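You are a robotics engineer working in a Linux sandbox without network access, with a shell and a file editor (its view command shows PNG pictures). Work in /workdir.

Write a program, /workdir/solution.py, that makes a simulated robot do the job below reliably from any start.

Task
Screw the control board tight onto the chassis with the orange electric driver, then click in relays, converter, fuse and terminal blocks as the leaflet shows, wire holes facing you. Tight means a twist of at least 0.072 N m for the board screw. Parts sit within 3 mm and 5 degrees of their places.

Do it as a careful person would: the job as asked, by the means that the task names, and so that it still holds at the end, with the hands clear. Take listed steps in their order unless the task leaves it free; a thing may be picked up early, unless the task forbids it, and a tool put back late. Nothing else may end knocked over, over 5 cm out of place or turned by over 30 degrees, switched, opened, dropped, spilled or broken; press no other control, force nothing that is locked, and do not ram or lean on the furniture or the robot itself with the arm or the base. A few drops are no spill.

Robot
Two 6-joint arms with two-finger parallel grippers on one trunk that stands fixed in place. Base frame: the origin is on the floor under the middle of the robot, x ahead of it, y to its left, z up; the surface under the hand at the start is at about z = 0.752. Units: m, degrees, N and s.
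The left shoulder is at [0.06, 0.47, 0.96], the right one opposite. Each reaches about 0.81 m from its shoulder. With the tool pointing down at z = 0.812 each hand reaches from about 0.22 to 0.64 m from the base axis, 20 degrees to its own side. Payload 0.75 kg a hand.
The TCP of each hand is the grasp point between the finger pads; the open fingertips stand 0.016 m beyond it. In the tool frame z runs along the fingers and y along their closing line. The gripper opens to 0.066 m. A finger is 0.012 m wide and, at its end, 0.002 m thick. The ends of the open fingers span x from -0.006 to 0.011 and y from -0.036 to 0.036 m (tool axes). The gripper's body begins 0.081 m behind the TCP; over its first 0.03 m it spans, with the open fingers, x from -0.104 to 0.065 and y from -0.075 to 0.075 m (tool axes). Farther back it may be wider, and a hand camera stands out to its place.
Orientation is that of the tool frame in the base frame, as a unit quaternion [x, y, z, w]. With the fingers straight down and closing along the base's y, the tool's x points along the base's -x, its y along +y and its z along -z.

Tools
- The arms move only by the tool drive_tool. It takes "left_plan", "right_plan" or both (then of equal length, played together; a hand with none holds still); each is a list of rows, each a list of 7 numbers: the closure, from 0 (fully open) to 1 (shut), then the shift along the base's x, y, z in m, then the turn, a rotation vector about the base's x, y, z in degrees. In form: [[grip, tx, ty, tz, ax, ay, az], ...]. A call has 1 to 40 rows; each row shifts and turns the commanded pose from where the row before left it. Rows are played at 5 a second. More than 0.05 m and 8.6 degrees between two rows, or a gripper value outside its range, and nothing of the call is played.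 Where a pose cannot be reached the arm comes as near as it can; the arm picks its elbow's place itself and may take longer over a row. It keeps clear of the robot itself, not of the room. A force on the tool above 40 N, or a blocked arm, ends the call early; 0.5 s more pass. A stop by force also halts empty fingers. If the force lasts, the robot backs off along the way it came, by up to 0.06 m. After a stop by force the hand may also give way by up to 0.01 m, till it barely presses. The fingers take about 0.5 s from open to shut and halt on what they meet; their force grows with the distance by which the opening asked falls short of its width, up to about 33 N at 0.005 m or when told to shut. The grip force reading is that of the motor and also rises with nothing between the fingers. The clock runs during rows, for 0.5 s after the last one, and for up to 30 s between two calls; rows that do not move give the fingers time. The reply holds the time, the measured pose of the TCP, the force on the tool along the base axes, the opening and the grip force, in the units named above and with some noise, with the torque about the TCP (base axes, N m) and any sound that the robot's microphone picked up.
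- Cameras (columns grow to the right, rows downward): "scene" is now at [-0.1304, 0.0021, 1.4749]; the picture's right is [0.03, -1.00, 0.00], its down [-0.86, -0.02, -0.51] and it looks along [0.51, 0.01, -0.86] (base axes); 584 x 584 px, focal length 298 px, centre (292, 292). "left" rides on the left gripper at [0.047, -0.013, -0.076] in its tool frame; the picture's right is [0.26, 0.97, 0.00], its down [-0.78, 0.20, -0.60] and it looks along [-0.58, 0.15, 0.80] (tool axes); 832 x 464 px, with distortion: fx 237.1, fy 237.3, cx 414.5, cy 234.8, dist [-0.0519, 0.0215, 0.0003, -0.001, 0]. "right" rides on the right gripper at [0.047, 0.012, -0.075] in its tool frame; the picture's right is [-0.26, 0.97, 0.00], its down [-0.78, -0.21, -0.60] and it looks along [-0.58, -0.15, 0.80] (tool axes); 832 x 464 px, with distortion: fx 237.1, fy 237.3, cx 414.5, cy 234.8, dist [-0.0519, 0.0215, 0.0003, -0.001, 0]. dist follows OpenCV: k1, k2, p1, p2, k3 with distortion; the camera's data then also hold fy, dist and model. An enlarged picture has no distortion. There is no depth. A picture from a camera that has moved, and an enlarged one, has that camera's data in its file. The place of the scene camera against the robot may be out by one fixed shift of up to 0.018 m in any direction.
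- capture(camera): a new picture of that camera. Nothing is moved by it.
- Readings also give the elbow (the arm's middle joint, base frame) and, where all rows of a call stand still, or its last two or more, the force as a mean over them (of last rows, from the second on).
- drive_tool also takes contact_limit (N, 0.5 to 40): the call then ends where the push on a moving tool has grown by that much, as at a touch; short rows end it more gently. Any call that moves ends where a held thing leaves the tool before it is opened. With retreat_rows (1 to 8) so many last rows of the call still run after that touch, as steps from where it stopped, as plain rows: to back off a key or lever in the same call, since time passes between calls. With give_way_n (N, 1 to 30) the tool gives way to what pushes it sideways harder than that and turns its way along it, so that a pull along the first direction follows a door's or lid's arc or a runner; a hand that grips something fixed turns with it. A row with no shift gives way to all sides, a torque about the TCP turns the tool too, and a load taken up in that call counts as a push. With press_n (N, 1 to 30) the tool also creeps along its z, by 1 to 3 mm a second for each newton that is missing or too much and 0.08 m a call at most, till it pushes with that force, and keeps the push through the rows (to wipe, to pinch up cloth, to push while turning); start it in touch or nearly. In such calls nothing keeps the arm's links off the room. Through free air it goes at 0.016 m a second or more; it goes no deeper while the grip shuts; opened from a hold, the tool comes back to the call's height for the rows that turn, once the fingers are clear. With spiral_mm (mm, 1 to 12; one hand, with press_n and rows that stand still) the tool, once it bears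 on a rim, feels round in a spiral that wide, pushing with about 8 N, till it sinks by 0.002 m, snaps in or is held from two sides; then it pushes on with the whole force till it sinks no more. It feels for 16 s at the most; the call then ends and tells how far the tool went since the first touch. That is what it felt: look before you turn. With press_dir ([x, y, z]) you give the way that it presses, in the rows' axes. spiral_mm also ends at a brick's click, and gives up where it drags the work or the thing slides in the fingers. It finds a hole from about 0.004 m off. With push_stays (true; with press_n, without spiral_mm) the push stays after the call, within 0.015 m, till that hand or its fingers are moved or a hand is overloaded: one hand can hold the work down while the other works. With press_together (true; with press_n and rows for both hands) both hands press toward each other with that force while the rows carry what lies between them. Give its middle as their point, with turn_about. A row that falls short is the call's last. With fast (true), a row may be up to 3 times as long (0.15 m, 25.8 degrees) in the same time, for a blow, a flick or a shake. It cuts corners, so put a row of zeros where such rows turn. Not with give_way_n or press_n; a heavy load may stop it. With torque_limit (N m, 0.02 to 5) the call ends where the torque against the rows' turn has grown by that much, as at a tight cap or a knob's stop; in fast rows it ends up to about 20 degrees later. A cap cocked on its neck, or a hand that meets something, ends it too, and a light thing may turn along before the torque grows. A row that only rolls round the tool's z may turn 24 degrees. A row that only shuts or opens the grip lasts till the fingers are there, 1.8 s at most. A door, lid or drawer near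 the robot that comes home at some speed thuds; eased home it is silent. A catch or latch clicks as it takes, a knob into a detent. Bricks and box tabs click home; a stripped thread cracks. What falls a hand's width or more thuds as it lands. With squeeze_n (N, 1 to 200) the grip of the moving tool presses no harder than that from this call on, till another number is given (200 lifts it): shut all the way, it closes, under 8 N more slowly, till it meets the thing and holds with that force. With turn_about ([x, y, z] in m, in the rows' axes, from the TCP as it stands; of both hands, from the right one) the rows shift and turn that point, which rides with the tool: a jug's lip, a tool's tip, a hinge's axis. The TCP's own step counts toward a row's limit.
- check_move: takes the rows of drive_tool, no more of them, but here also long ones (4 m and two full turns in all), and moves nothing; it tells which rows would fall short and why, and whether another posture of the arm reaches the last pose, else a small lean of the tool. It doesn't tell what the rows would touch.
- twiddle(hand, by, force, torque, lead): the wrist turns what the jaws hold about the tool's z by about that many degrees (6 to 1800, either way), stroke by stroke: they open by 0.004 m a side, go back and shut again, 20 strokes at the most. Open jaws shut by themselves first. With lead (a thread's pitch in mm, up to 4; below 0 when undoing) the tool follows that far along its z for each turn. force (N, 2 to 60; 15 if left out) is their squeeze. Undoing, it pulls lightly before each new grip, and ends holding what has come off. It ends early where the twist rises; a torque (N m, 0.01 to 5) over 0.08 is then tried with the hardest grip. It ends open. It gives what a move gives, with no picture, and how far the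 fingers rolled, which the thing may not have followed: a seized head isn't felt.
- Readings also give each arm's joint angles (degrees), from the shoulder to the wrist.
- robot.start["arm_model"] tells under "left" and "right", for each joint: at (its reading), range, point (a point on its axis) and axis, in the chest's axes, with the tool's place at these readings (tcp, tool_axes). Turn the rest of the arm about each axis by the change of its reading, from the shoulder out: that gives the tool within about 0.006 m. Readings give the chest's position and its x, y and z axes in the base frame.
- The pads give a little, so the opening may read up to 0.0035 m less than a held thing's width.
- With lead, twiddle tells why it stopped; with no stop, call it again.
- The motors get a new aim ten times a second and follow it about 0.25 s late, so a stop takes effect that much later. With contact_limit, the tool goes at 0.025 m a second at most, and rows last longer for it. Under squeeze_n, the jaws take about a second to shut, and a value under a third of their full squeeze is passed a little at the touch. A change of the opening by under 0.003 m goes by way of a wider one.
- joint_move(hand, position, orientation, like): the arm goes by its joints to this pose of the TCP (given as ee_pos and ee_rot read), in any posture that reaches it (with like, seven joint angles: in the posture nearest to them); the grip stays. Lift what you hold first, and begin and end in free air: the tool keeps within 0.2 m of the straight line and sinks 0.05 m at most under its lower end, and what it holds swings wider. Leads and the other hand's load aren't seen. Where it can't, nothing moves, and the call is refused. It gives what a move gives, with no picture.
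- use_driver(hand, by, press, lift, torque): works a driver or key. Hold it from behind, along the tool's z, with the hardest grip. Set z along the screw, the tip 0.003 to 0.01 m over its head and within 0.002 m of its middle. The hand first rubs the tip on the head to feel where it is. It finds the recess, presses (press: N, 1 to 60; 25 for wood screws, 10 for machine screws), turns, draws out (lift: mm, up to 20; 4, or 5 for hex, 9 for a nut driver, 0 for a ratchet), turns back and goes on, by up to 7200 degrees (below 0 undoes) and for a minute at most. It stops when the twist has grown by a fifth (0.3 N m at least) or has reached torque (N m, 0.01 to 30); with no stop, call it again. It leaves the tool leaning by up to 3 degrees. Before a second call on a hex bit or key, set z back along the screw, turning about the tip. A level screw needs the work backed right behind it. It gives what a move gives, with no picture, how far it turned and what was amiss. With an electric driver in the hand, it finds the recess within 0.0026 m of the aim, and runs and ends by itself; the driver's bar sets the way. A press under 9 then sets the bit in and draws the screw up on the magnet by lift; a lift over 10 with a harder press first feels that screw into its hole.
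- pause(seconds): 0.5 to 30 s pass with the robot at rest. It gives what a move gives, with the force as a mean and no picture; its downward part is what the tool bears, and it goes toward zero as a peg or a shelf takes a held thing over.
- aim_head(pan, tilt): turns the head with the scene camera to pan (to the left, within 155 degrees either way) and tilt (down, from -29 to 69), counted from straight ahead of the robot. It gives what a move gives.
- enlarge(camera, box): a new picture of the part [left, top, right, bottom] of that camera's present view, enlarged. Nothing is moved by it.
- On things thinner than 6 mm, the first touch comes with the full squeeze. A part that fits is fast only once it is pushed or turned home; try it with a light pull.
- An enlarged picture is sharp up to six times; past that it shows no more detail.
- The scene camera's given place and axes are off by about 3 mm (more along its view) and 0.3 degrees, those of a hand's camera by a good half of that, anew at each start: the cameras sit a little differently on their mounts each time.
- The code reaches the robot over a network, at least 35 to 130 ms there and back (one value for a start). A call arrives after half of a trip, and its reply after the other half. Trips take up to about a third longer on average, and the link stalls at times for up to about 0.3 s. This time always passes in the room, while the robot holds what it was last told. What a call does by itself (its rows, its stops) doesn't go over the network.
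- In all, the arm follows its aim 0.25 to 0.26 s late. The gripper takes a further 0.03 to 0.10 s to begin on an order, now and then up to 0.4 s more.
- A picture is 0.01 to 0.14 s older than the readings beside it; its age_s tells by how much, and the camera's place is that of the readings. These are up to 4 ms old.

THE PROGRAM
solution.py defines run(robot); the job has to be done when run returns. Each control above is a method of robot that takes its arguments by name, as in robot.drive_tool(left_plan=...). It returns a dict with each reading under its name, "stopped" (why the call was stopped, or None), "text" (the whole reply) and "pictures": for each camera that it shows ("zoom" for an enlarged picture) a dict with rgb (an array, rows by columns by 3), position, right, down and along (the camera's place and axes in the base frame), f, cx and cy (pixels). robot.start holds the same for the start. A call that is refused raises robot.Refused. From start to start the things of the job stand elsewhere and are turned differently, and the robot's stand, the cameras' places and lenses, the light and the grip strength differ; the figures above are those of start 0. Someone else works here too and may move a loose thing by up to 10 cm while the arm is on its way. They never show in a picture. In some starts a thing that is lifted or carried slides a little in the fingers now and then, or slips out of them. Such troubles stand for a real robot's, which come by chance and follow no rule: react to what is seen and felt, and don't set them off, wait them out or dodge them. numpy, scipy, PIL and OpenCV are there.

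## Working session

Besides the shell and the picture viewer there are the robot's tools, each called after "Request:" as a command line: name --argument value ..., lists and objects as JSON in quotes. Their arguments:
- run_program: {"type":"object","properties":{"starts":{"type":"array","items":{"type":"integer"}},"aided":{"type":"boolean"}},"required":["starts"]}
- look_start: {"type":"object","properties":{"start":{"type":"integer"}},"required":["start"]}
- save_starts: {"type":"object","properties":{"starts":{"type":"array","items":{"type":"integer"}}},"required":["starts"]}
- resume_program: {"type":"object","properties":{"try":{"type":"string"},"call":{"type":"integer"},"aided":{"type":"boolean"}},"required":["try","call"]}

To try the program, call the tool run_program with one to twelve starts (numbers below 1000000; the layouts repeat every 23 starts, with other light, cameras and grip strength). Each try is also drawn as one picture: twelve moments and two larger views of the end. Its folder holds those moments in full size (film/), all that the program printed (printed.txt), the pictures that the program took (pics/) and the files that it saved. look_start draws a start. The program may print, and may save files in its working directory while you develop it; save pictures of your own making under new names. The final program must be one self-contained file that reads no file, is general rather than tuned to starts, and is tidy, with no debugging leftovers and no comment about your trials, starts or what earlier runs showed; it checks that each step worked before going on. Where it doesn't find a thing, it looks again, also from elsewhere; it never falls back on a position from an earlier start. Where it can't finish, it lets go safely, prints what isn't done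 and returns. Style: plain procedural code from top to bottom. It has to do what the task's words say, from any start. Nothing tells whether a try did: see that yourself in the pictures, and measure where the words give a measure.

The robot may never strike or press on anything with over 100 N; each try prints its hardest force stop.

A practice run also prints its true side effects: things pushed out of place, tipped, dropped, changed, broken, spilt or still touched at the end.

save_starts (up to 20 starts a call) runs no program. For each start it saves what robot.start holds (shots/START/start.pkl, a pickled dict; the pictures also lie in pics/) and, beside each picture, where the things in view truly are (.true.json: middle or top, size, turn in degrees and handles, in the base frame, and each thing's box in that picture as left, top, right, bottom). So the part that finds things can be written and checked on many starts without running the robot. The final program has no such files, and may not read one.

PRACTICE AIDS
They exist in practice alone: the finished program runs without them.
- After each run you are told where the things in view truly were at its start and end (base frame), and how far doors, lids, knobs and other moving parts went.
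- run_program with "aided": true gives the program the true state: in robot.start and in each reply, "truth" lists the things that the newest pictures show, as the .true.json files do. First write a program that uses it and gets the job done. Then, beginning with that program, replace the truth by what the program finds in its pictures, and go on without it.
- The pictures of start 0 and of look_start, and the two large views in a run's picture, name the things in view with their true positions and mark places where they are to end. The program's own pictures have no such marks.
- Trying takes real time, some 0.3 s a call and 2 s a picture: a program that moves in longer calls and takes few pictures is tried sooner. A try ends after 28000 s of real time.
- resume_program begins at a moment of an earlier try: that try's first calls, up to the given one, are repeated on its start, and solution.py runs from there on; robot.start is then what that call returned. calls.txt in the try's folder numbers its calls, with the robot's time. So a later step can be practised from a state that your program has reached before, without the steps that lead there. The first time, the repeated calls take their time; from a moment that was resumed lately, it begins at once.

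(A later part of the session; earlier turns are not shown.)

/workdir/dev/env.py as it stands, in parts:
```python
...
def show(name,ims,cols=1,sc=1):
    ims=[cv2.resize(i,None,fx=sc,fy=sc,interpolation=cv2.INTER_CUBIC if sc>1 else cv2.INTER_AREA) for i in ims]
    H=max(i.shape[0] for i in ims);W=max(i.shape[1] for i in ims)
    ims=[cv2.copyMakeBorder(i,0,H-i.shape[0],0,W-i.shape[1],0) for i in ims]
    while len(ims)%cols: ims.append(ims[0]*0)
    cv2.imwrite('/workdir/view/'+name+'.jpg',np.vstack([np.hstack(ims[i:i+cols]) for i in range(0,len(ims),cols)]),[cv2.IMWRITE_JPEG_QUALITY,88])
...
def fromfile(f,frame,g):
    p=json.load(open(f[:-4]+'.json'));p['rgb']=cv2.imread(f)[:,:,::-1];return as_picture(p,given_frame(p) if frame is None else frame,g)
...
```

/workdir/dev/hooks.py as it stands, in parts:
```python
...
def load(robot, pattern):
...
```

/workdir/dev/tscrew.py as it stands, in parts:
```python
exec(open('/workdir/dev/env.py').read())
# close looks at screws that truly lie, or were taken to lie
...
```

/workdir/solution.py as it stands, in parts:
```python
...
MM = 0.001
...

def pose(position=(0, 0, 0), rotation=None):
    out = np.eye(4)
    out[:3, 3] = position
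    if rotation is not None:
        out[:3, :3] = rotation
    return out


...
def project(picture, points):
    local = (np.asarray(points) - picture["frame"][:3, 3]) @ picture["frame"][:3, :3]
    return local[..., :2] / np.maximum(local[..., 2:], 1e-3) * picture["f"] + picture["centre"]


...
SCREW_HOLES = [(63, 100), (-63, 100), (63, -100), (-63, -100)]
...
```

View /workdir/view/a.jpg

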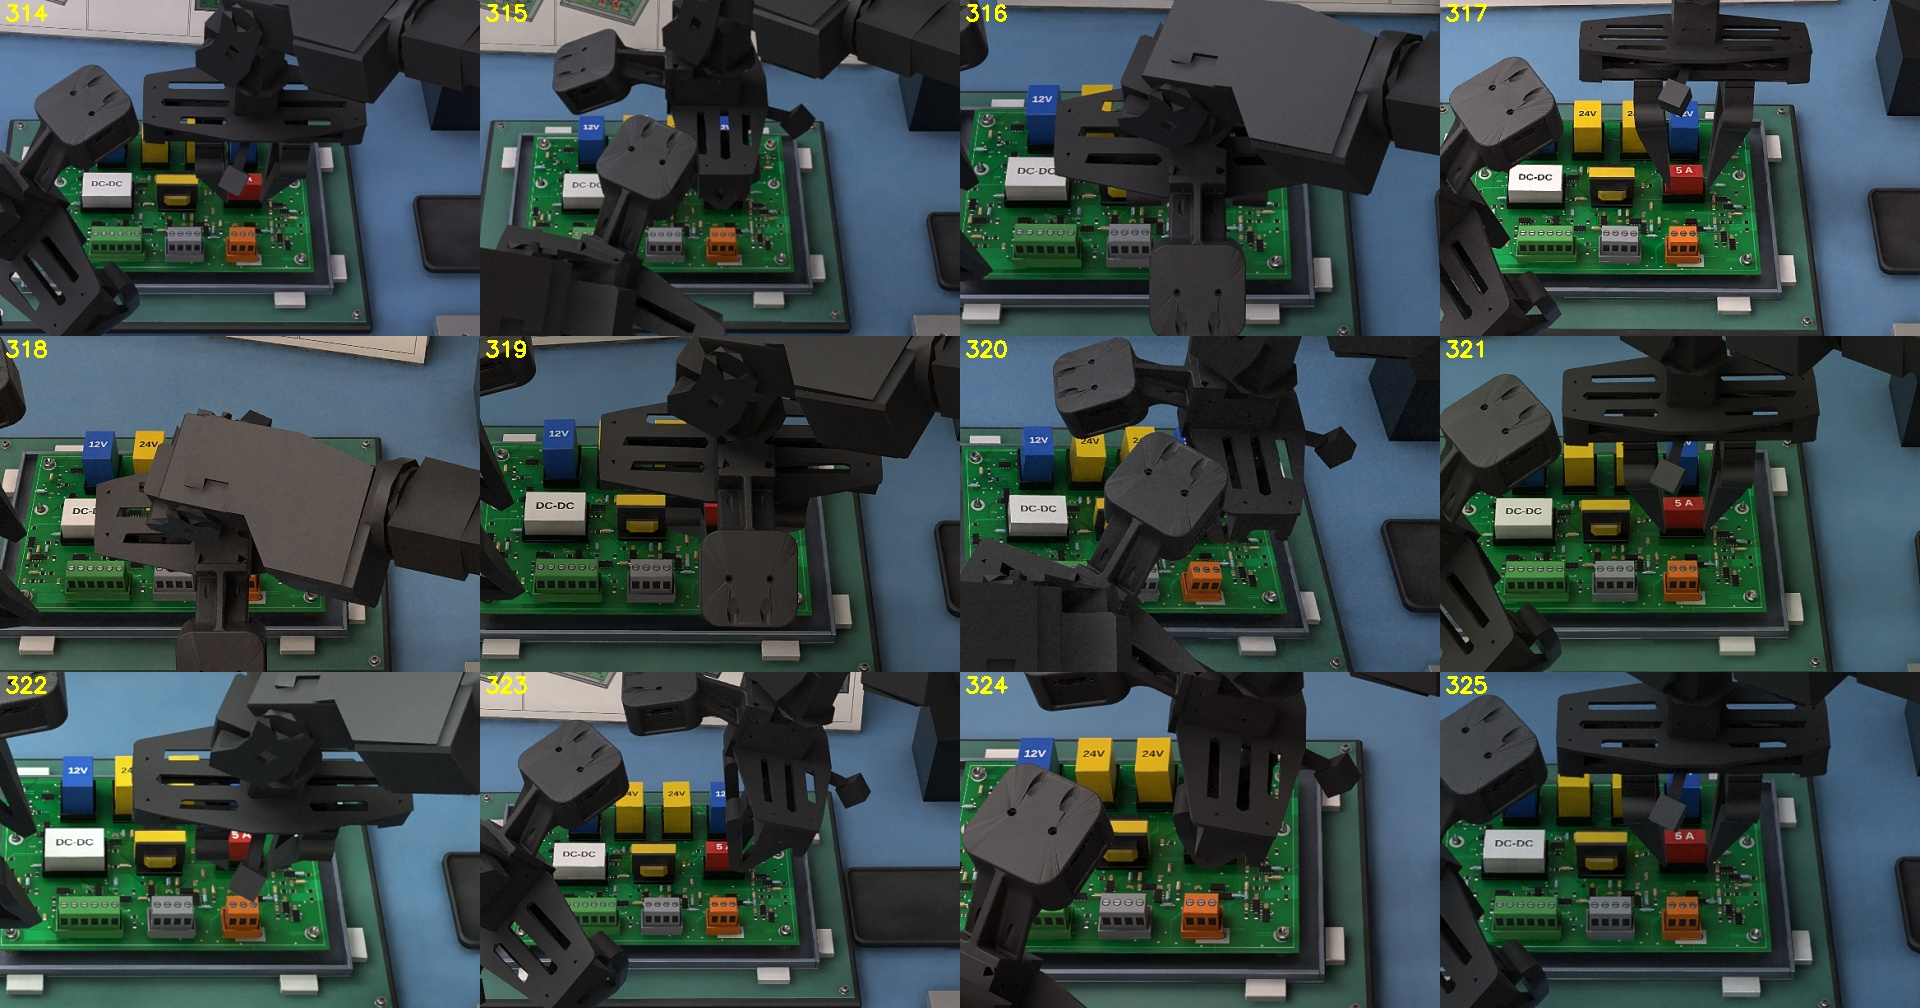

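View /workdir/runs/056_start318/film.png

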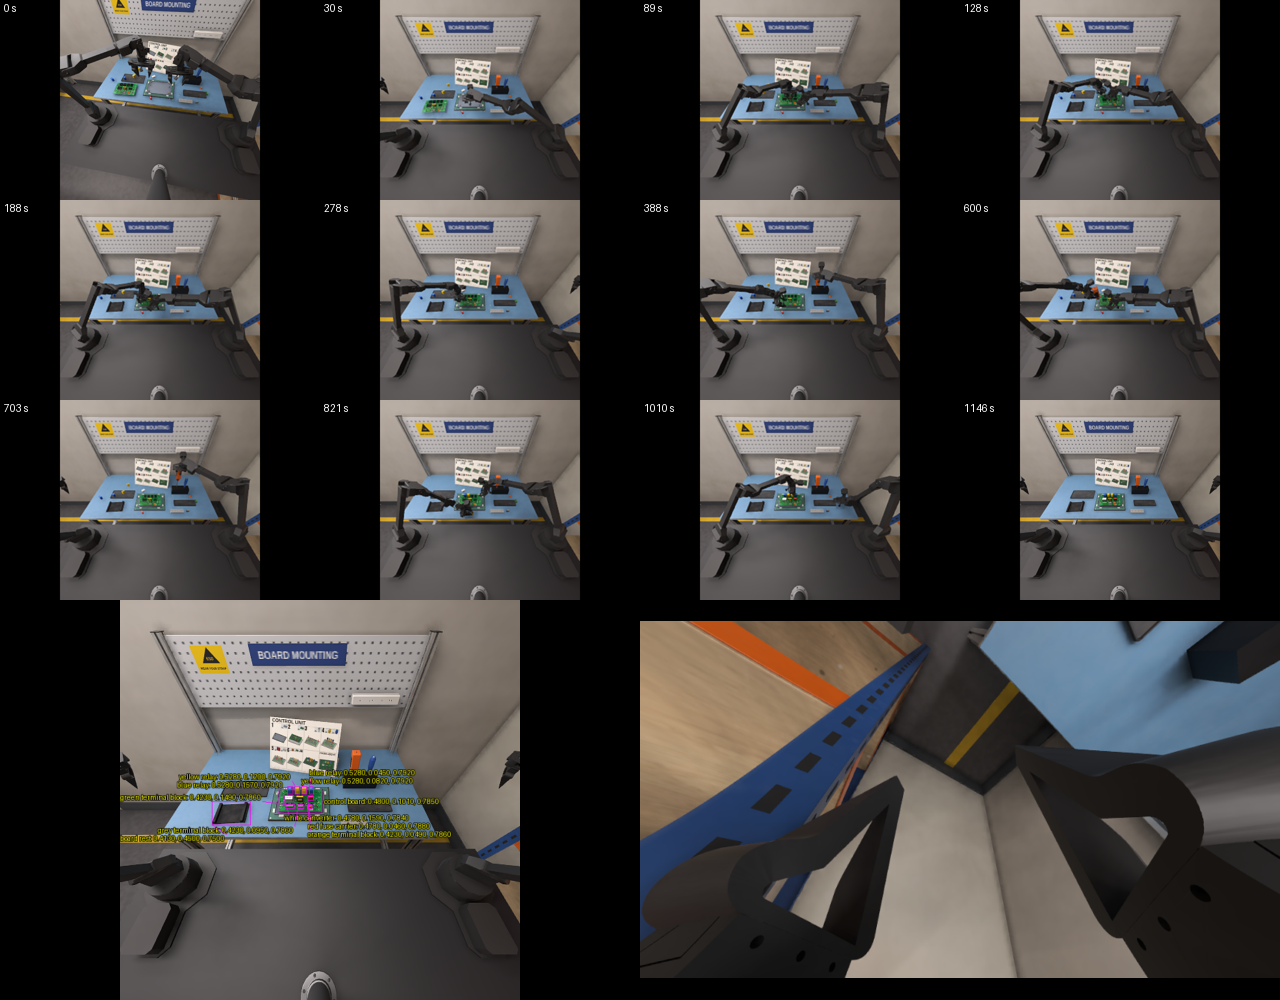

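Request:
run_program --starts '[303,326,327,328,329,330,331,332,333,334,335,336]'

```text
start 303: the program ran to its end; ended at 892 s after 663 calls; force stops 0; side effects: none; picture: runs/057_start303/film.png
truly, at the start (base frame, m): control board middle [0.348, 0.289, 0.775], turned -86.0 degrees; board screw middle [0.575, -0.228, 0.75], turned -52.0 degrees; board screw middle [0.418, -0.474, 0.754], turned 157.0 degrees; board screw middle [0.369, -0.25, 0.75], turned 88.0 degrees; board screw middle [0.565, -0.146, 0.75], turned -111.0 degrees; blue relay middle [0.633, -0.008, 0.757], turned -93.0 degrees; yellow relay middle [0.278, 0.001, 0.757], turned 96.0 degrees; yellow relay middle [0.563, 0.228, 0.761], turned 74.0 degrees; blue relay middle [0.287, 0.124, 0.757], turned -35.0 degrees; white converter middle [0.646, 0.23, 0.749], turned -21.0 degrees; red fuse carrier middle [0.514, 0.288, 0.757], turned 160.0 degrees; grey terminal block middle [0.389, -0.519, 0.751], turned -77.0 degrees; green terminal block middle [0.294, -0.188, 0.751], turned -7.0 degrees; orange terminal block middle [0.476, -0.52, 0.751], turned -64.0 degrees; control chassis middle [0.43, -0.05, 0.765], turned -90.0 degrees; electric cross screwdriver middle [0.574, -0.338, 0.899], turned -90.0 degrees
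truly, at the end (base frame, m): control board middle [0.43, -0.05, 0.785], turned -90.0 degrees; board screw middle [0.367, -0.15, 0.766], turned 79.0 degrees; blue relay middle [0.478, -0.106, 0.792], turned -90.0 degrees; yellow relay middle [0.478, -0.031, 0.792], turned -90.0 degrees; yellow relay middle [0.478, -0.069, 0.792], turned -90.0 degrees; blue relay middle [0.478, 0.006, 0.792], turned -90.0 degrees; white converter middle [0.428, 0.008, 0.784], turned -90.0 degrees; red fuse carrier middle [0.428, -0.105, 0.787], turned -90.0 degrees; grey terminal block middle [0.373, -0.056, 0.786], turned -90.0 degrees; green terminal block middle [0.373, -0.002, 0.786], turned -90.0 degrees; orange terminal block middle [0.373, -0.102, 0.786], turned -90.0 degrees; cross screwdriver middle [0.575, -0.424, 0.841], turned -90.0 degrees; terminal tray middle [0.415, -0.37, 0.744], turned -90.0 degrees
truly, parts that move: way bar (green end pushed in: it drives in; red: o slides from -5 (shut) to 5 (open) mm: 5 at the start, 5 to 5 on the way, 5 at the end; electric cross screwdriver shaft turns from 0 (shut) to 360 (open) degrees: -0 at the start, -12945.6 to -0 on the way, -12945.6 at the end
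The screw at (-63, -100) is tight: it twists back with 0.51 N m.
The screw at (63, -100) is tight: it twists back with 0.47 N m.
The screw at (-63, 100) is tight: it twists back with 0.43 N m.
The screw at (63, 100) is tight: it twists back with 0.33 N m.
The control unit is put together.

start 326: the program ran to its end; ended at 928 s after 657 calls; force stops 0; side effects: none; picture: runs/057_start326/film.png
truly, at the start (base frame, m): control board middle [0.348, 0.289, 0.775], turned -86.0 degrees; board screw middle [0.575, -0.228, 0.75], turned -52.0 degrees; board screw middle [0.418, -0.474, 0.754], turned 157.0 degrees; board screw middle [0.369, -0.25, 0.75], turned 88.0 degrees; board screw middle [0.565, -0.146, 0.75], turned -111.0 degrees; blue relay middle [0.633, -0.008, 0.757], turned -93.0 degrees; yellow relay middle [0.278, 0.001, 0.757], turned 96.0 degrees; yellow relay middle [0.563, 0.228, 0.761], turned 74.0 degrees; blue relay middle [0.287, 0.124, 0.757], turned -35.0 degrees; white converter middle [0.646, 0.23, 0.749], turned -21.0 degrees; red fuse carrier middle [0.514, 0.288, 0.757], turned 160.0 degrees; grey terminal block middle [0.389, -0.519, 0.751], turned -77.0 degrees; green terminal block middle [0.294, -0.188, 0.751], turned -7.0 degrees; orange terminal block middle [0.476, -0.52, 0.751], turned -64.0 degrees; control chassis middle [0.43, -0.05, 0.765], turned -90.0 degrees; relay tray middle [0.526, 0.292, 0.744], turned -84.0 degrees
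truly, at the end (base frame, m): control board middle [0.43, -0.051, 0.785], turned -90.0 degrees; board screw middle [0.367, -0.15, 0.766], turned -118.0 degrees; blue relay middle [0.478, -0.107, 0.792], turned -90.0 degrees; yellow relay middle [0.478, -0.032, 0.792], turned -90.0 degrees; yellow relay middle [0.478, -0.07, 0.792], turned -90.0 degrees; blue relay middle [0.478, 0.006, 0.792], turned -90.0 degrees; white converter middle [0.428, 0.007, 0.784], turned -90.0 degrees; red fuse carrier middle [0.428, -0.106, 0.787], turned -90.0 degrees; grey terminal block middle [0.373, -0.057, 0.786], turned -90.0 degrees; green terminal block middle [0.373, -0.003, 0.786], turned -90.0 degrees; orange terminal block middle [0.373, -0.103, 0.786], turned -90.0 degrees; cross screwdriver middle [0.575, -0.424, 0.841], turned -90.0 degrees; terminal tray middle [0.415, -0.37, 0.744], turned -90.0 degrees
truly, parts that move: way bar (green end pushed in: it drives in; red: o slides from -5 (shut) to 5 (open) mm: 5 at the start, 5 to 5 on the way, 5 at the end; electric cross screwdriver shaft turns from 0 (shut) to 360 (open) degrees: -0 at the start, -0 to -0 on the way, -0 at the end
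The screw at (-63, -100) is tight: it twists back with 0.34 N m.
The screw at (63, -100) is tight: it twists back with 0.44 N m.
The screw at (-63, 100) is tight: it twists back with 0.36 N m.
The screw at (63, 100) is tight: it twists back with 0.38 N m.
While trying to click in the yellow relay at (48.3, -19): the yellow relay isn't where it was seen
The control unit is put together.

start 327: the program ran to its end; ended at 961 s after 715 calls; force stops 0; side effects: none; picture: runs/057_start327/film.png
truly, at the start (base frame, m): control board middle [0.36, 0.332, 0.775], turned -87.0 degrees; board screw middle [0.366, -0.457, 0.75], turned 124.0 degrees; board screw middle [0.6, -0.133, 0.75], turned -168.0 degrees; board screw middle [0.396, -0.454, 0.75], turned -92.0 degrees; blue relay middle [0.572, 0.202, 0.761], turned 165.0 degrees; yellow relay middle [0.46, 0.496, 0.757], turned 134.0 degrees; yellow relay middle [0.582, 0.496, 0.757], turned 13.0 degrees; blue relay middle [0.723, 0.404, 0.757], turned 91.0 degrees; white converter middle [0.568, 0.346, 0.753], turned -18.0 degrees; red fuse carrier middle [0.648, 0.059, 0.753], turned 172.0 degrees; grey terminal block middle [0.356, -0.171, 0.751], turned -51.0 degrees; green terminal block middle [0.344, -0.082, 0.751], turned -25.0 degrees; orange terminal block middle [0.562, -0.391, 0.751], turned 140.0 degrees; control chassis middle [0.48, 0.0, 0.765], turned -90.0 degrees; relay tray middle [0.573, 0.313, 0.744], turned -93.0 degrees; terminal tray middle [0.474, -0.295, 0.744], turned -88.0 degrees
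truly, at the end (base frame, m): control board middle [0.48, 0.0, 0.785], turned -90.0 degrees; blue relay middle [0.528, 0.055, 0.792], turned -90.0 degrees; yellow relay middle [0.528, 0.018, 0.792], turned -90.0 degrees; yellow relay middle [0.528, -0.02, 0.792], turned -90.0 degrees; blue relay middle [0.528, -0.057, 0.792], turned -90.0 degrees; white converter middle [0.478, 0.058, 0.784], turned -90.0 degrees; red fuse carrier middle [0.478, -0.055, 0.788], turned -91.0 degrees; grey terminal block middle [0.423, -0.006, 0.786], turned -90.0 degrees; green terminal block middle [0.423, 0.048, 0.786], turned -90.0 degrees; orange terminal block middle [0.423, -0.052, 0.786], turned -90.0 degrees
truly, parts that move: way bar (green end pushed in: it drives in; red: o slides from -5 (shut) to 5 (open) mm: 5 at the start, 5 to 5 on the way, 5 at the end; electric cross screwdriver shaft turns from 0 (shut) to 360 (open) degrees: -0 at the start, -15675.3 to -0 on the way, -15675.3 at the end
The screw at (-63, -100) is tight: it twists back with 0.33 N m.
The screw at (63, -100) is tight: it twists back with 0.46 N m.
The screw at (-63, 100) is tight: it twists back with 0.26 N m.
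The screw at (63, 100) is tight: it twists back with 0.38 N m.
The control unit is put together.

start 328: the program ran to its end; ended at 965 s after 735 calls; force stops 0; side effects: none; picture: runs/057_start328/film.png
truly, at the start (base frame, m): control board middle [0.465, 0.232, 0.775], turned -97.0 degrees; board screw middle [0.364, -0.508, 0.75], turned 18.0 degrees; board screw middle [0.405, -0.221, 0.75], turned 98.0 degrees; board screw middle [0.359, -0.195, 0.75], turned -163.0 degrees; board screw middle [0.394, -0.13, 0.75], turned 165.0 degrees; blue relay middle [0.658, 0.322, 0.761], turned -52.0 degrees; yellow relay middle [0.382, -0.035, 0.757], turned 12.0 degrees; yellow relay middle [0.653, 0.243, 0.761], turned -70.0 degrees; blue relay middle [0.609, 0.379, 0.761], turned 96.0 degrees; white converter middle [0.509, 0.414, 0.749], turned 178.0 degrees; red fuse carrier middle [0.673, 0.171, 0.757], turned -134.0 degrees; grey terminal block middle [0.546, -0.56, 0.751], turned 161.0 degrees; green terminal block middle [0.434, -0.425, 0.751], turned 116.0 degrees; orange terminal block middle [0.451, -0.245, 0.751], turned -78.0 degrees; control chassis middle [0.53, -0.05, 0.765], turned -90.0 degrees; terminal tray middle [0.515, -0.37, 0.744], turned -90.0 degrees
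truly, at the end (base frame, m): control board middle [0.53, -0.05, 0.785], turned -90.0 degrees; board screw middle [0.467, -0.15, 0.766], turned -12.0 degrees; blue relay middle [0.578, 0.007, 0.792], turned -91.0 degrees; yellow relay middle [0.578, -0.03, 0.792], turned -91.0 degrees; yellow relay middle [0.578, -0.068, 0.792], turned -90.0 degrees; blue relay middle [0.578, -0.105, 0.792], turned -91.0 degrees; white converter middle [0.528, 0.008, 0.784], turned -90.0 degrees; red fuse carrier middle [0.528, -0.105, 0.787], turned -90.0 degrees; grey terminal block middle [0.473, -0.056, 0.786], turned -89.0 degrees; green terminal block middle [0.473, -0.002, 0.786], turned -90.0 degrees; orange terminal block middle [0.473, -0.102, 0.786], turned -90.0 degrees
truly, parts that move: way bar (green end pushed in: it drives in; red: o slides from -5 (shut) to 5 (open) mm: 5 at the start, 5 to 5 on the way, 5 at the end; electric cross screwdriver shaft turns from 0 (shut) to 360 (open) degrees: -0 at the start, -11632.5 to -0 on the way, -11632.5 at the end
While trying to seat the board: the board doesn't sit well in the hand
The screw at (-63, -100) is tight: it twists back with 0.41 N m.
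The screw at (63, -100) is tight: it twists back with 0.29 N m.
The screw at (-63, 100) is tight: it twists back with 0.48 N m.
The screw at (63, 100) is tight: it twists back with 0.4 N m.
While trying to click in the yellow relay at (48.3, 19): the yellow relay isn't where it was seen
The control unit is put together.

start 329: the program ran to its end; ended at 921 s after 698 calls; force stops 0; side effects: none; picture: runs/057_start329/film.png
truly, at the start (base frame, m): control board middle [0.37, 0.365, 0.775], turned -91.0 degrees; board screw middle [0.292, -0.338, 0.75], turned -167.0 degrees; board screw middle [0.418, -0.234, 0.754], turned -43.0 degrees; board screw middle [0.312, -0.064, 0.75], turned -177.0 degrees; board screw middle [0.293, -0.375, 0.75], turned 112.0 degrees; blue relay middle [0.578, 0.097, 0.757], turned -113.0 degrees; yellow relay middle [0.299, 0.214, 0.757], turned -103.0 degrees; yellow relay middle [0.505, 0.281, 0.761], turned 41.0 degrees; blue relay middle [0.471, 0.571, 0.757], turned 168.0 degrees; white converter middle [0.637, 0.368, 0.749], turned 5.0 degrees; red fuse carrier middle [0.56, 0.393, 0.757], turned -129.0 degrees; grey terminal block middle [0.395, -0.407, 0.751], turned -89.0 degrees; green terminal block middle [0.513, -0.133, 0.751], turned -19.0 degrees; orange terminal block middle [0.416, -0.152, 0.755], turned 76.0 degrees; control chassis middle [0.43, 0.05, 0.765], turned -90.0 degrees; electric cross screwdriver middle [0.574, -0.237, 0.899], turned -90.0 degrees
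truly, at the end (base frame, m): control board middle [0.43, 0.051, 0.785], turned -90.0 degrees; board screw middle [0.367, -0.049, 0.766], turned 18.0 degrees; blue relay middle [0.478, 0.107, 0.792], turned -90.0 degrees; yellow relay middle [0.478, 0.032, 0.792], turned -90.0 degrees; yellow relay middle [0.478, 0.07, 0.792], turned -90.0 degrees; blue relay middle [0.478, -0.005, 0.792], turned -90.0 degrees; white converter middle [0.428, 0.109, 0.784], turned -90.0 degrees; red fuse carrier middle [0.428, -0.004, 0.788], turned -91.0 degrees; grey terminal block middle [0.373, 0.045, 0.786], turned -90.0 degrees; green terminal block middle [0.373, 0.099, 0.786], turned -90.0 degrees; orange terminal block middle [0.373, -0.001, 0.786], turned -90.0 degrees; board rest middle [0.37, 0.365, 0.75], turned -91.0 degrees
truly, parts that move: way bar (green end pushed in: it drives in; red: o slides from -5 (shut) to 5 (open) mm: 5 at the start, 5 to 5 on the way, 5 at the end; electric cross screwdriver shaft turns from 0 (shut) to 360 (open) degrees: -0 at the start, -13029 to -0 on the way, -13029 at the end
The screw at (-63, -100) is tight: it twists back with 0.19 N m.
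The screw at (63, -100) is tight: it twists back with 0.33 N m.
The screw at (-63, 100) is tight: it twists back with 0.34 N m.
The screw at (63, 100) is tight: it twists back with 0.35 N m.
The control unit is put together.

start 330: the program ran to its end; ended at 971 s after 720 calls; force stops 0; side effects: none; picture: runs/057_start330/film.png
truly, at the start (base frame, m): control board middle [0.365, 0.26, 0.775], turned -90.0 degrees; board screw middle [0.352, 0.12, 0.75], turned 135.0 degrees; board screw middle [0.263, -0.061, 0.75], turned 75.0 degrees; board screw middle [0.272, -0.03, 0.75], turned -134.0 degrees; blue relay middle [0.565, -0.104, 0.757], turned -49.0 degrees; yellow relay middle [0.652, 0.225, 0.757], turned 92.0 degrees; yellow relay middle [0.563, 0.195, 0.761], turned 151.0 degrees; blue relay middle [0.587, -0.029, 0.757], turned 87.0 degrees; white converter middle [0.469, 0.432, 0.749], turned -18.0 degrees; red fuse carrier middle [0.42, 0.12, 0.753], turned 139.0 degrees; grey terminal block middle [0.507, -0.394, 0.751], turned -46.0 degrees; green terminal block middle [0.462, -0.318, 0.751], turned 179.0 degrees; orange terminal block middle [0.433, -0.56, 0.751], turned 27.0 degrees; control chassis middle [0.43, -0.05, 0.765], turned -90.0 degrees; electric cross screwdriver middle [0.574, -0.338, 0.899], turned -90.0 degrees; relay tray middle [0.535, 0.27, 0.744], turned -90.0 degrees
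truly, at the end (base frame, m): control board middle [0.43, -0.05, 0.785], turned -90.0 degrees; board screw middle [0.367, -0.15, 0.766], turned -119.0 degrees; board screw middle [0.367, 0.05, 0.766], turned 0.0 degrees; blue relay middle [0.477, 0.006, 0.792], turned -91.0 degrees; yellow relay middle [0.478, -0.069, 0.792], turned -90.0 degrees; yellow relay middle [0.478, -0.031, 0.792], turned -90.0 degrees; blue relay middle [0.478, -0.106, 0.792], turned -90.0 degrees; white converter middle [0.427, 0.008, 0.784], turned -90.0 degrees; red fuse carrier middle [0.428, -0.105, 0.787], turned -89.0 degrees; grey terminal block middle [0.373, -0.056, 0.786], turned -90.0 degrees; green terminal block middle [0.372, -0.002, 0.786], turned -90.0 degrees; orange terminal block middle [0.373, -0.102, 0.786], turned -89.0 degrees; cross screwdriver middle [0.575, -0.424, 0.841], turned -90.0 degrees; terminal tray middle [0.408, -0.382, 0.744], turned -83.0 degrees
truly, parts that move: way bar (green end pushed in: it drives in; red: o slides from -5 (shut) to 5 (open) mm: 5 at the start, 5 to 5 on the way, 5 at the end; electric cross screwdriver shaft turns from 0 (shut) to 360 (open) degrees: -0 at the start, -17090.8 to -0 on the way, -17090.8 at the end
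The screw at (-63, -100) is tight: it twists back with 0.23 N m.
The screw at (63, -100) is tight: it twists back with 0.42 N m.
The screw at (-63, 100) is tight: it twists back with 0.45 N m.
The screw at (63, 100) is tight: it twists back with 0.46 N m.
While trying to click in the blue relay at (48.3, 56.3): the blue relay isn't where it was seen
The control unit is put together.

start 331: the program ran to its end; ended at 933 s after 709 calls; force stops 0; side effects: none; picture: runs/057_start331/film.png
truly, at the start (base frame, m): control board middle [0.415, 0.41, 0.775], turned -90.0 degrees; board screw middle [0.347, 0.252, 0.75], turned 98.0 degrees; board screw middle [0.39, -0.235, 0.75], turned -157.0 degrees; board screw middle [0.362, -0.014, 0.75], turned -87.0 degrees; blue relay middle [0.625, 0.187, 0.757], turned -25.0 degrees; yellow relay middle [0.298, 0.35, 0.757], turned -61.0 degrees; yellow relay middle [0.427, 0.27, 0.757], turned 101.0 degrees; blue relay middle [0.577, 0.506, 0.761], turned 149.0 degrees; white converter middle [0.655, 0.386, 0.753], turned 139.0 degrees; red fuse carrier middle [0.473, 0.554, 0.753], turned -61.0 degrees; grey terminal block middle [0.339, -0.255, 0.751], turned -162.0 degrees; green terminal block middle [0.363, -0.315, 0.751], turned -142.0 degrees; orange terminal block middle [0.39, -0.404, 0.751], turned 27.0 degrees; control chassis middle [0.48, 0.1, 0.765], turned -90.0 degrees; terminal tray middle [0.465, -0.22, 0.744], turned -90.0 degrees; electric cross screwdriver middle [0.624, -0.188, 0.899], turned -90.0 degrees
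truly, at the end (base frame, m): control board middle [0.48, 0.1, 0.785], turned -90.0 degrees; blue relay middle [0.528, 0.156, 0.792], turned -90.0 degrees; yellow relay middle [0.528, 0.081, 0.792], turned -90.0 degrees; yellow relay middle [0.528, 0.119, 0.792], turned -90.0 degrees; blue relay middle [0.528, 0.044, 0.792], turned -90.0 degrees; white converter middle [0.478, 0.158, 0.784], turned -90.0 degrees; red fuse carrier middle [0.478, 0.045, 0.787], turned -90.0 degrees; grey terminal block middle [0.423, 0.094, 0.786], turned -90.0 degrees; green terminal block middle [0.423, 0.148, 0.786], turned -90.0 degrees; orange terminal block middle [0.423, 0.048, 0.786], turned -90.0 degrees; board rest middle [0.415, 0.41, 0.75], turned -90.0 degrees
truly, parts that move: way bar (green end pushed in: it drives in; red: o slides from -5 (shut) to 5 (open) mm: 5 at the start, 5 to 5 on the way, 5 at the end; electric cross screwdriver shaft turns from 0 (shut) to 360 (open) degrees: -0 at the start, -18423.6 to -0 on the way, -18423.5 at the end
The screw at (-63, -100) is tight: it twists back with 0.48 N m.
The screw at (63, -100) is tight: it twists back with 0.29 N m.
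The screw at (-63, 100) is tight: it twists back with 0.45 N m.
The screw at (63, 100) is tight: it twists back with 0.44 N m.
The control unit is put together.

start 332: the program ran to its end; ended at 934 s after 726 calls; force stops 0; side effects: none; picture: runs/057_start332/film.png
truly, at the start (base frame, m): control board middle [0.403, 0.302, 0.775], turned -94.0 degrees; board screw middle [0.536, -0.45, 0.75], turned -122.0 degrees; board screw middle [0.417, -0.168, 0.75], turned -152.0 degrees; board screw middle [0.338, -0.112, 0.75], turned -47.0 degrees; blue relay middle [0.497, 0.522, 0.757], turned -152.0 degrees; yellow relay middle [0.633, 0.262, 0.761], turned -1.0 degrees; yellow relay middle [0.553, 0.304, 0.761], turned -13.0 degrees; blue relay middle [0.616, 0.382, 0.761], turned -122.0 degrees; white converter middle [0.728, 0.339, 0.749], turned -47.0 degrees; red fuse carrier middle [0.441, 0.484, 0.753], turned -135.0 degrees; grey terminal block middle [0.391, -0.299, 0.751], turned -156.0 degrees; green terminal block middle [0.579, -0.175, 0.751], turned 159.0 degrees; orange terminal block middle [0.548, -0.262, 0.751], turned -28.0 degrees; control chassis middle [0.48, 0.0, 0.765], turned -90.0 degrees; electric cross screwdriver middle [0.624, -0.288, 0.899], turned -90.0 degrees; terminal tray middle [0.465, -0.32, 0.744], turned -90.0 degrees
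truly, at the end (base frame, m): control board middle [0.48, 0.0, 0.785], turned -90.0 degrees; board screw middle [0.417, 0.1, 0.766], turned 84.0 degrees; board screw middle [0.417, -0.1, 0.766], turned -178.0 degrees; board screw middle [0.543, 0.1, 0.766], turned -148.0 degrees; blue relay middle [0.528, -0.056, 0.792], turned -90.0 degrees; yellow relay middle [0.528, 0.019, 0.792], turned -91.0 degrees; yellow relay middle [0.528, -0.019, 0.792], turned -90.0 degrees; blue relay middle [0.528, 0.056, 0.792], turned -90.0 degrees; white converter middle [0.478, 0.058, 0.784], turned -90.0 degrees; red fuse carrier middle [0.478, -0.055, 0.788], turned -90.0 degrees; grey terminal block middle [0.423, -0.006, 0.786], turned -90.0 degrees; green terminal block middle [0.423, 0.048, 0.786], turned -90.0 degrees; orange terminal block middle [0.423, -0.052, 0.786], turned -90.0 degrees
truly, parts that move: way bar (green end pushed in: it drives in; red: o slides from -5 (shut) to 5 (open) mm: 5 at the start, 5 to 5 on the way, 5 at the end; electric cross screwdriver shaft turns from 0 (shut) to 360 (open) degrees: -0 at the start, -12011.9 to -0 on the way, -12011.9 at the end
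The screw at (-63, -100) is tight: it twists back with 0.3 N m.
The screw at (63, -100) is tight: it twists back with 0.24 N m.
The screw at (-63, 100) is tight: it twists back with 0.34 N m.
The screw at (63, 100) is tight: it twists back with 0.34 N m.
The control unit is put together.

start 333: the program ran to its end; ended at 1026 s after 752 calls; force stops 0; side effects: none; picture: runs/057_start333/film.png
truly, at the start (base frame, m): control board middle [0.384, 0.392, 0.775], turned -93.0 degrees; board screw middle [0.624, 0.02, 0.75], turned -70.0 degrees; board screw middle [0.43, -0.079, 0.75], turned 51.0 degrees; board screw middle [0.339, -0.335, 0.75], turned -23.0 degrees; blue relay middle [0.732, 0.499, 0.757], turned 124.0 degrees; yellow relay middle [0.565, 0.426, 0.761], turned 53.0 degrees; yellow relay middle [0.558, 0.509, 0.761], turned 5.0 degrees; blue relay middle [0.566, 0.56, 0.761], turned 159.0 degrees; white converter middle [0.632, 0.105, 0.749], turned -67.0 degrees; red fuse carrier middle [0.672, 0.436, 0.753], turned -132.0 degrees; grey terminal block middle [0.341, 0.027, 0.751], turned -31.0 degrees; green terminal block middle [0.542, -0.235, 0.751], turned -127.0 degrees; orange terminal block middle [0.615, -0.107, 0.751], turned -174.0 degrees; control chassis middle [0.48, 0.1, 0.765], turned -90.0 degrees; terminal tray middle [0.465, -0.22, 0.744], turned -90.0 degrees; electric cross screwdriver middle [0.624, -0.187, 0.899], turned -90.0 degrees
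truly, at the end (base frame, m): control board middle [0.479, 0.1, 0.785], turned -90.0 degrees; board screw middle [0.416, 0.2, 0.766], turned 21.0 degrees; blue relay middle [0.527, 0.044, 0.792], turned -91.0 degrees; yellow relay middle [0.527, 0.08, 0.792], turned -90.0 degrees; yellow relay middle [0.527, 0.118, 0.792], turned -90.0 degrees; blue relay middle [0.528, 0.155, 0.792], turned -90.0 degrees; white converter middle [0.478, 0.158, 0.784], turned -90.0 degrees; red fuse carrier middle [0.477, 0.045, 0.787], turned -90.0 degrees; grey terminal block middle [0.422, 0.094, 0.786], turned -90.0 degrees; green terminal block middle [0.423, 0.148, 0.786], turned -90.0 degrees; orange terminal block middle [0.422, 0.048, 0.786], turned -90.0 degrees; board rest middle [0.384, 0.392, 0.75], turned -93.0 degrees
truly, parts that move: way bar (green end pushed in: it drives in; red: o slides from -5 (shut) to 5 (open) mm: 5 at the start, 5 to 5 on the way, 5 at the end; electric cross screwdriver shaft turns from 0 (shut) to 360 (open) degrees: -0 at the start, -14732.7 to 0.2 on the way, -14732.6 at the end
The screw at (-63, -100) is tight: it twists back with 0.35 N m.
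The screw at (63, -100) is tight: it twists back with 0.32 N m.
The screw at (-63, 100) is tight: it twists back with 0.46 N m.
The screw at (63, 100) is tight: it twists back with 0.28 N m.
The control unit is put together.

start 334: the program ran to its end; ended at 894 s after 690 calls; force stops 0; side effects: none; picture: runs/057_start334/film.png
truly, at the start (base frame, m): control board middle [0.324, 0.156, 0.775], turned -90.0 degrees; board screw middle [0.449, -0.457, 0.754], turned -175.0 degrees; board screw middle [0.263, -0.307, 0.75], turned 47.0 degrees; board screw middle [0.303, -0.331, 0.75], turned -49.0 degrees; board screw middle [0.351, -0.407, 0.75], turned 173.0 degrees; blue relay middle [0.66, 0.176, 0.757], turned 56.0 degrees; yellow relay middle [0.592, -0.132, 0.757], turned -14.0 degrees; yellow relay middle [0.585, -0.017, 0.757], turned -170.0 degrees; blue relay middle [0.68, 0.254, 0.757], turned 161.0 degrees; white converter middle [0.388, 0.305, 0.749], turned 127.0 degrees; red fuse carrier middle [0.571, -0.087, 0.753], turned -159.0 degrees; grey terminal block middle [0.292, -0.547, 0.751], turned -149.0 degrees; green terminal block middle [0.563, -0.233, 0.751], turned 109.0 degrees; orange terminal block middle [0.38, -0.327, 0.751], turned 24.0 degrees; electric cross screwdriver middle [0.574, -0.438, 0.899], turned -90.0 degrees; control chassis middle [0.43, -0.15, 0.765], turned -90.0 degrees
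truly, at the end (base frame, m): control board middle [0.429, -0.15, 0.785], turned -90.0 degrees; board screw middle [0.493, -0.05, 0.766], turned 29.0 degrees; board screw middle [0.493, -0.25, 0.766], turned -56.0 degrees; board screw middle [0.367, -0.25, 0.766], turned -151.0 degrees; board screw middle [0.367, -0.05, 0.766], turned 93.0 degrees; blue relay middle [0.477, -0.094, 0.792], turned -90.0 degrees; yellow relay middle [0.477, -0.131, 0.792], turned -90.0 degrees; yellow relay middle [0.477, -0.169, 0.793], turned -91.0 degrees; blue relay middle [0.477, -0.206, 0.792], turned -90.0 degrees; white converter middle [0.427, -0.092, 0.784], turned -90.0 degrees; red fuse carrier middle [0.427, -0.205, 0.787], turned -90.0 degrees; grey terminal block middle [0.372, -0.156, 0.786], turned -90.0 degrees; green terminal block middle [0.372, -0.102, 0.786], turned -90.0 degrees; orange terminal block middle [0.372, -0.202, 0.786], turned -90.0 degrees; cross screwdriver middle [0.575, -0.524, 0.841], turned -90.0 degrees; electric cross screwdriver middle [0.575, -0.435, 0.899], turned -89.0 degrees
truly, parts that move: way bar (green end pushed in: it drives in; red: o slides from -5 (shut) to 5 (open) mm: 5 at the start, 5 to 5 on the way, 5 at the end; electric cross screwdriver shaft turns from 0 (shut) to 360 (open) degrees: -0 at the start, -17384.7 to -0 on the way, -17384.7 at the end
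The screw at (-63, -100) is tight: it twists back with 0.27 N m.
The screw at (63, -100) is tight: it twists back with 0.42 N m.
The screw at (-63, 100) is tight: it twists back with 0.25 N m.
The screw at (63, 100) is tight: it twists back with 0.3 N m.
The control unit is put together.

start 335: the program ran to its end; ended at 979 s after 700 calls; force stops 0; side effects: none; picture: runs/057_start335/film.png
truly, at the start (base frame, m): control board middle [0.366, 0.451, 0.775], turned -89.0 degrees; board screw middle [0.403, -0.325, 0.754], turned -98.0 degrees; board screw middle [0.26, -0.236, 0.75], turned -155.0 degrees; board screw middle [0.316, -0.058, 0.75], turned 85.0 degrees; blue relay middle [0.556, 0.61, 0.757], turned 140.0 degrees; yellow relay middle [0.554, 0.454, 0.761], turned 160.0 degrees; yellow relay middle [0.567, 0.401, 0.761], turned 172.0 degrees; blue relay middle [0.485, 0.59, 0.757], turned 26.0 degrees; white converter middle [0.552, 0.338, 0.753], turned 99.0 degrees; red fuse carrier middle [0.658, 0.455, 0.753], turned 102.0 degrees; grey terminal block middle [0.321, -0.272, 0.751], turned -141.0 degrees; green terminal block middle [0.493, -0.183, 0.751], turned -129.0 degrees; orange terminal block middle [0.487, -0.355, 0.751], turned 156.0 degrees; relay tray middle [0.527, 0.388, 0.744], turned -89.0 degrees; control chassis middle [0.43, 0.1, 0.765], turned -90.0 degrees; electric cross screwdriver middle [0.574, -0.188, 0.899], turned -90.0 degrees
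truly, at the end (base frame, m): control board middle [0.43, 0.1, 0.785], turned -90.0 degrees; blue relay middle [0.478, 0.044, 0.792], turned -90.0 degrees; yellow relay middle [0.478, 0.081, 0.792], turned -90.0 degrees; yellow relay middle [0.478, 0.119, 0.792], turned -90.0 degrees; blue relay middle [0.478, 0.156, 0.792], turned -90.0 degrees; white converter middle [0.428, 0.158, 0.784], turned -90.0 degrees; red fuse carrier middle [0.428, 0.045, 0.787], turned -90.0 degrees; grey terminal block middle [0.373, 0.094, 0.786], turned -90.0 degrees; green terminal block middle [0.373, 0.148, 0.786], turned -91.0 degrees; orange terminal block middle [0.373, 0.048, 0.786], turned -90.0 degrees; board rest middle [0.366, 0.451, 0.75], turned -89.0 degrees
truly, parts that move: way bar (green end pushed in: it drives in; red: o slides from -5 (shut) to 5 (open) mm: 5 at the start, 5 to 5 on the way, 5 at the end; electric cross screwdriver shaft turns from 0 (shut) to 360 (open) degrees: -0 at the start, -19874.4 to -0 on the way, -19874.4 at the end
The screw at (-63, -100) is tight: it twists back with 0.38 N m.
The screw at (63, -100) is tight: it twists back with 0.47 N m.
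The screw at (-63, 100) is tight: it twists back with 0.38 N m.
The screw at (63, 100) is tight: it twists back with 0.39 N m.
While trying to click in the yellow relay at (48.3, 19): the yellow relay isn't where it was seen
The control unit is put together.

start 336: the program ran to its end; ended at 966 s after 712 calls; force stops 0; side effects: none; picture: runs/057_start336/film.png
truly, at the start (base frame, m): control board middle [0.341, 0.277, 0.775], turned -91.0 degrees; board screw middle [0.263, -0.146, 0.75], turned 38.0 degrees; board screw middle [0.397, -0.524, 0.75], turned 39.0 degrees; board screw middle [0.533, -0.21, 0.75], turned -176.0 degrees; board screw middle [0.419, -0.33, 0.754], turned 74.0 degrees; blue relay middle [0.625, 0.145, 0.757], turned 41.0 degrees; yellow relay middle [0.573, -0.057, 0.757], turned -77.0 degrees; yellow relay middle [0.745, 0.287, 0.757], turned 156.0 degrees; blue relay middle [0.554, 0.29, 0.761], turned 126.0 degrees; white converter middle [0.469, 0.456, 0.749], turned -46.0 degrees; red fuse carrier middle [0.462, 0.122, 0.753], turned 77.0 degrees; grey terminal block middle [0.36, -0.37, 0.751], turned 0.0 degrees; green terminal block middle [0.572, -0.168, 0.751], turned -68.0 degrees; orange terminal block middle [0.345, -0.222, 0.751], turned -115.0 degrees; control chassis middle [0.43, -0.05, 0.765], turned -90.0 degrees; electric cross screwdriver middle [0.574, -0.338, 0.899], turned -90.0 degrees
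truly, at the end (base frame, m): control board middle [0.429, -0.051, 0.785], turned -90.0 degrees; board screw middle [0.367, 0.05, 0.766], turned 0.0 degrees; blue relay middle [0.478, -0.106, 0.792], turned -90.0 degrees; yellow relay middle [0.477, -0.031, 0.792], turned -91.0 degrees; yellow relay middle [0.478, -0.069, 0.792], turned -90.0 degrees; blue relay middle [0.477, 0.006, 0.792], turned -90.0 degrees; white converter middle [0.427, 0.007, 0.784], turned -90.0 degrees; red fuse carrier middle [0.428, -0.105, 0.787], turned -90.0 degrees; grey terminal block middle [0.373, -0.057, 0.786], turned -90.0 degrees; green terminal block middle [0.372, -0.003, 0.786], turned -90.0 degrees; orange terminal block middle [0.373, -0.103, 0.786], turned -90.0 degrees; cross screwdriver middle [0.575, -0.424, 0.841], turned -90.0 degrees
truly, parts that move: way bar (green end pushed in: it drives in; red: o slides from -5 (shut) to 5 (open) mm: 5 at the start, 5 to 5 on the way, 5 at the end; electric cross screwdriver shaft turns from 0 (shut) to 360 (open) degrees: -0 at the start, -14757.6 to -0 on the way, -14757.6 at the end
The screw at (-63, -100) is tight: it twists back with 0.3 N m.
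The screw at (63, -100) is tight: it twists back with 0.31 N m.
The screw at (-63, 100) is tight: it twists back with 0.51 N m.
The screw at (63, 100) is tight: it twists back with 0.31 N m.
The control unit is put together.
```

```bash
cd /workdir && cmp solution.py dev/good_056.py && cmp solution.py runs/057_start336/solution.py && echo "final = tested"; grep -H -v "is tight\|put together" runs/05[67]_start3*/printed.txt | sed 's/runs\///; s/printed.txt:While trying to//'; cat runs/05[67]_start3*/printed.txt | grep "is tight" | awk '{print $(NF-2)}' | sort -n | sed -n '1p;$p'; cat runs/05[67]_start3*/printed.txt | grep -c "is tight"
cat > /tmp/e2.py <<'EOF'
exec(open('/workdir/dev/env.py').read())
ims=[]
for run,c in (('056_start323',(0.531,0)),('057_start327',(0.48,0)),('057_start331',(0.48,.1)),('057_start335',(0.43,.1))):
    fs=sorted(glob.glob('runs/%s/pics/*zoom.png'%run),key=lambda f:int(os.path.basename(f).split('_')[0]))
    best=[]
    for f in fs[-int(len(fs)*.33):]:
        j=json.load(open(f[:-4]+'.json'))
        if j['position'][2]<1.3: continue
        p=fromfile(f,None,1.0);px=project(p,np.array([[c[0]+x*MM,c[1]+y*MM,0.772] for x,y in SCREW_HOLES]))
        if px.min()<12 or px.max()>len(p['free'])-12: continue
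        g=(p['rgb'][...,1]>1.5*p['rgb'][...,0]+10)&(p['rgb'][...,1]>1.4*p['rgb'][...,2])
        best.append((g.sum()/p['f']**2,f,px))
    _,f,px=max(best,key=lambda e:e[0]);lo=np.maximum(px.min(0)-55,0).astype(int);hi=(px.max(0)+55).astype(int)
    im=cv2.imread(f)[lo[1]:hi[1],lo[0]:hi[0]];im=cv2.resize(im,None,fx=780/im.shape[1],fy=780/im.shape[1],interpolation=cv2.INTER_CUBIC);cv2.putText(im,run[-3:],(5,25),0,.8,(0,255,255),2);ims.append(im)
show('a',ims,2)
EOF
python3 /tmp/e2.py
```

```text
final = tested
056_start315/ click in the yellow relay at (48.3, -19): the yellow relay isn't where it was seen
056_start318/ set a screw at (-63, 100): the screw doesn't go down its hole
056_start320/ click in the yellow relay at (48.3, -19): the yellow relay isn't where it was seen
056_start320/ click in the blue relay at (48.3, -56.3): the blue relay doesn't sit well in the hand
056_start321/ click in the yellow relay at (48.3, -19): the yellow relay isn't where it was seen
056_start324/ click in the green terminal block at (-57, 48): the green terminal block isn't where it was seen
057_start326/ click in the yellow relay at (48.3, -19): the yellow relay isn't where it was seen
057_start328/ seat the board: the board doesn't sit well in the hand
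057_start328/ click in the yellow relay at (48.3, 19): the yellow relay isn't where it was seen
057_start330/ click in the blue relay at (48.3, 56.3): the blue relay isn't where it was seen
057_start335/ click in the yellow relay at (48.3, 19): the yellow relay isn't where it was seen
0.19
0.65
96
```

View /workdir/view/a.jpg

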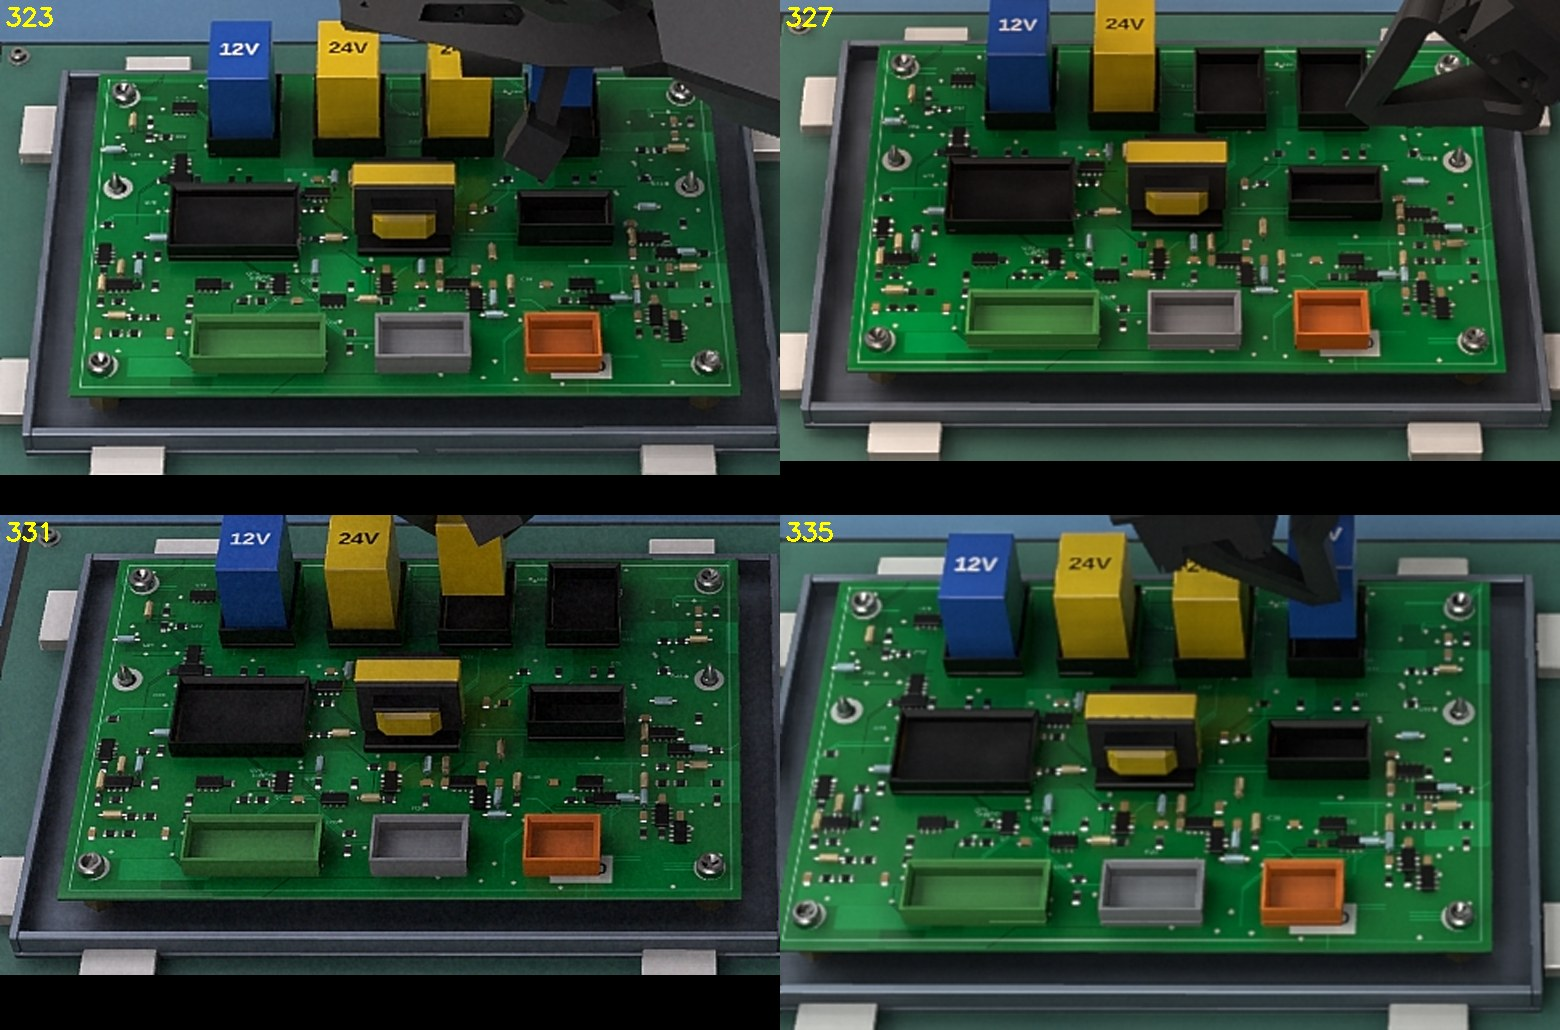

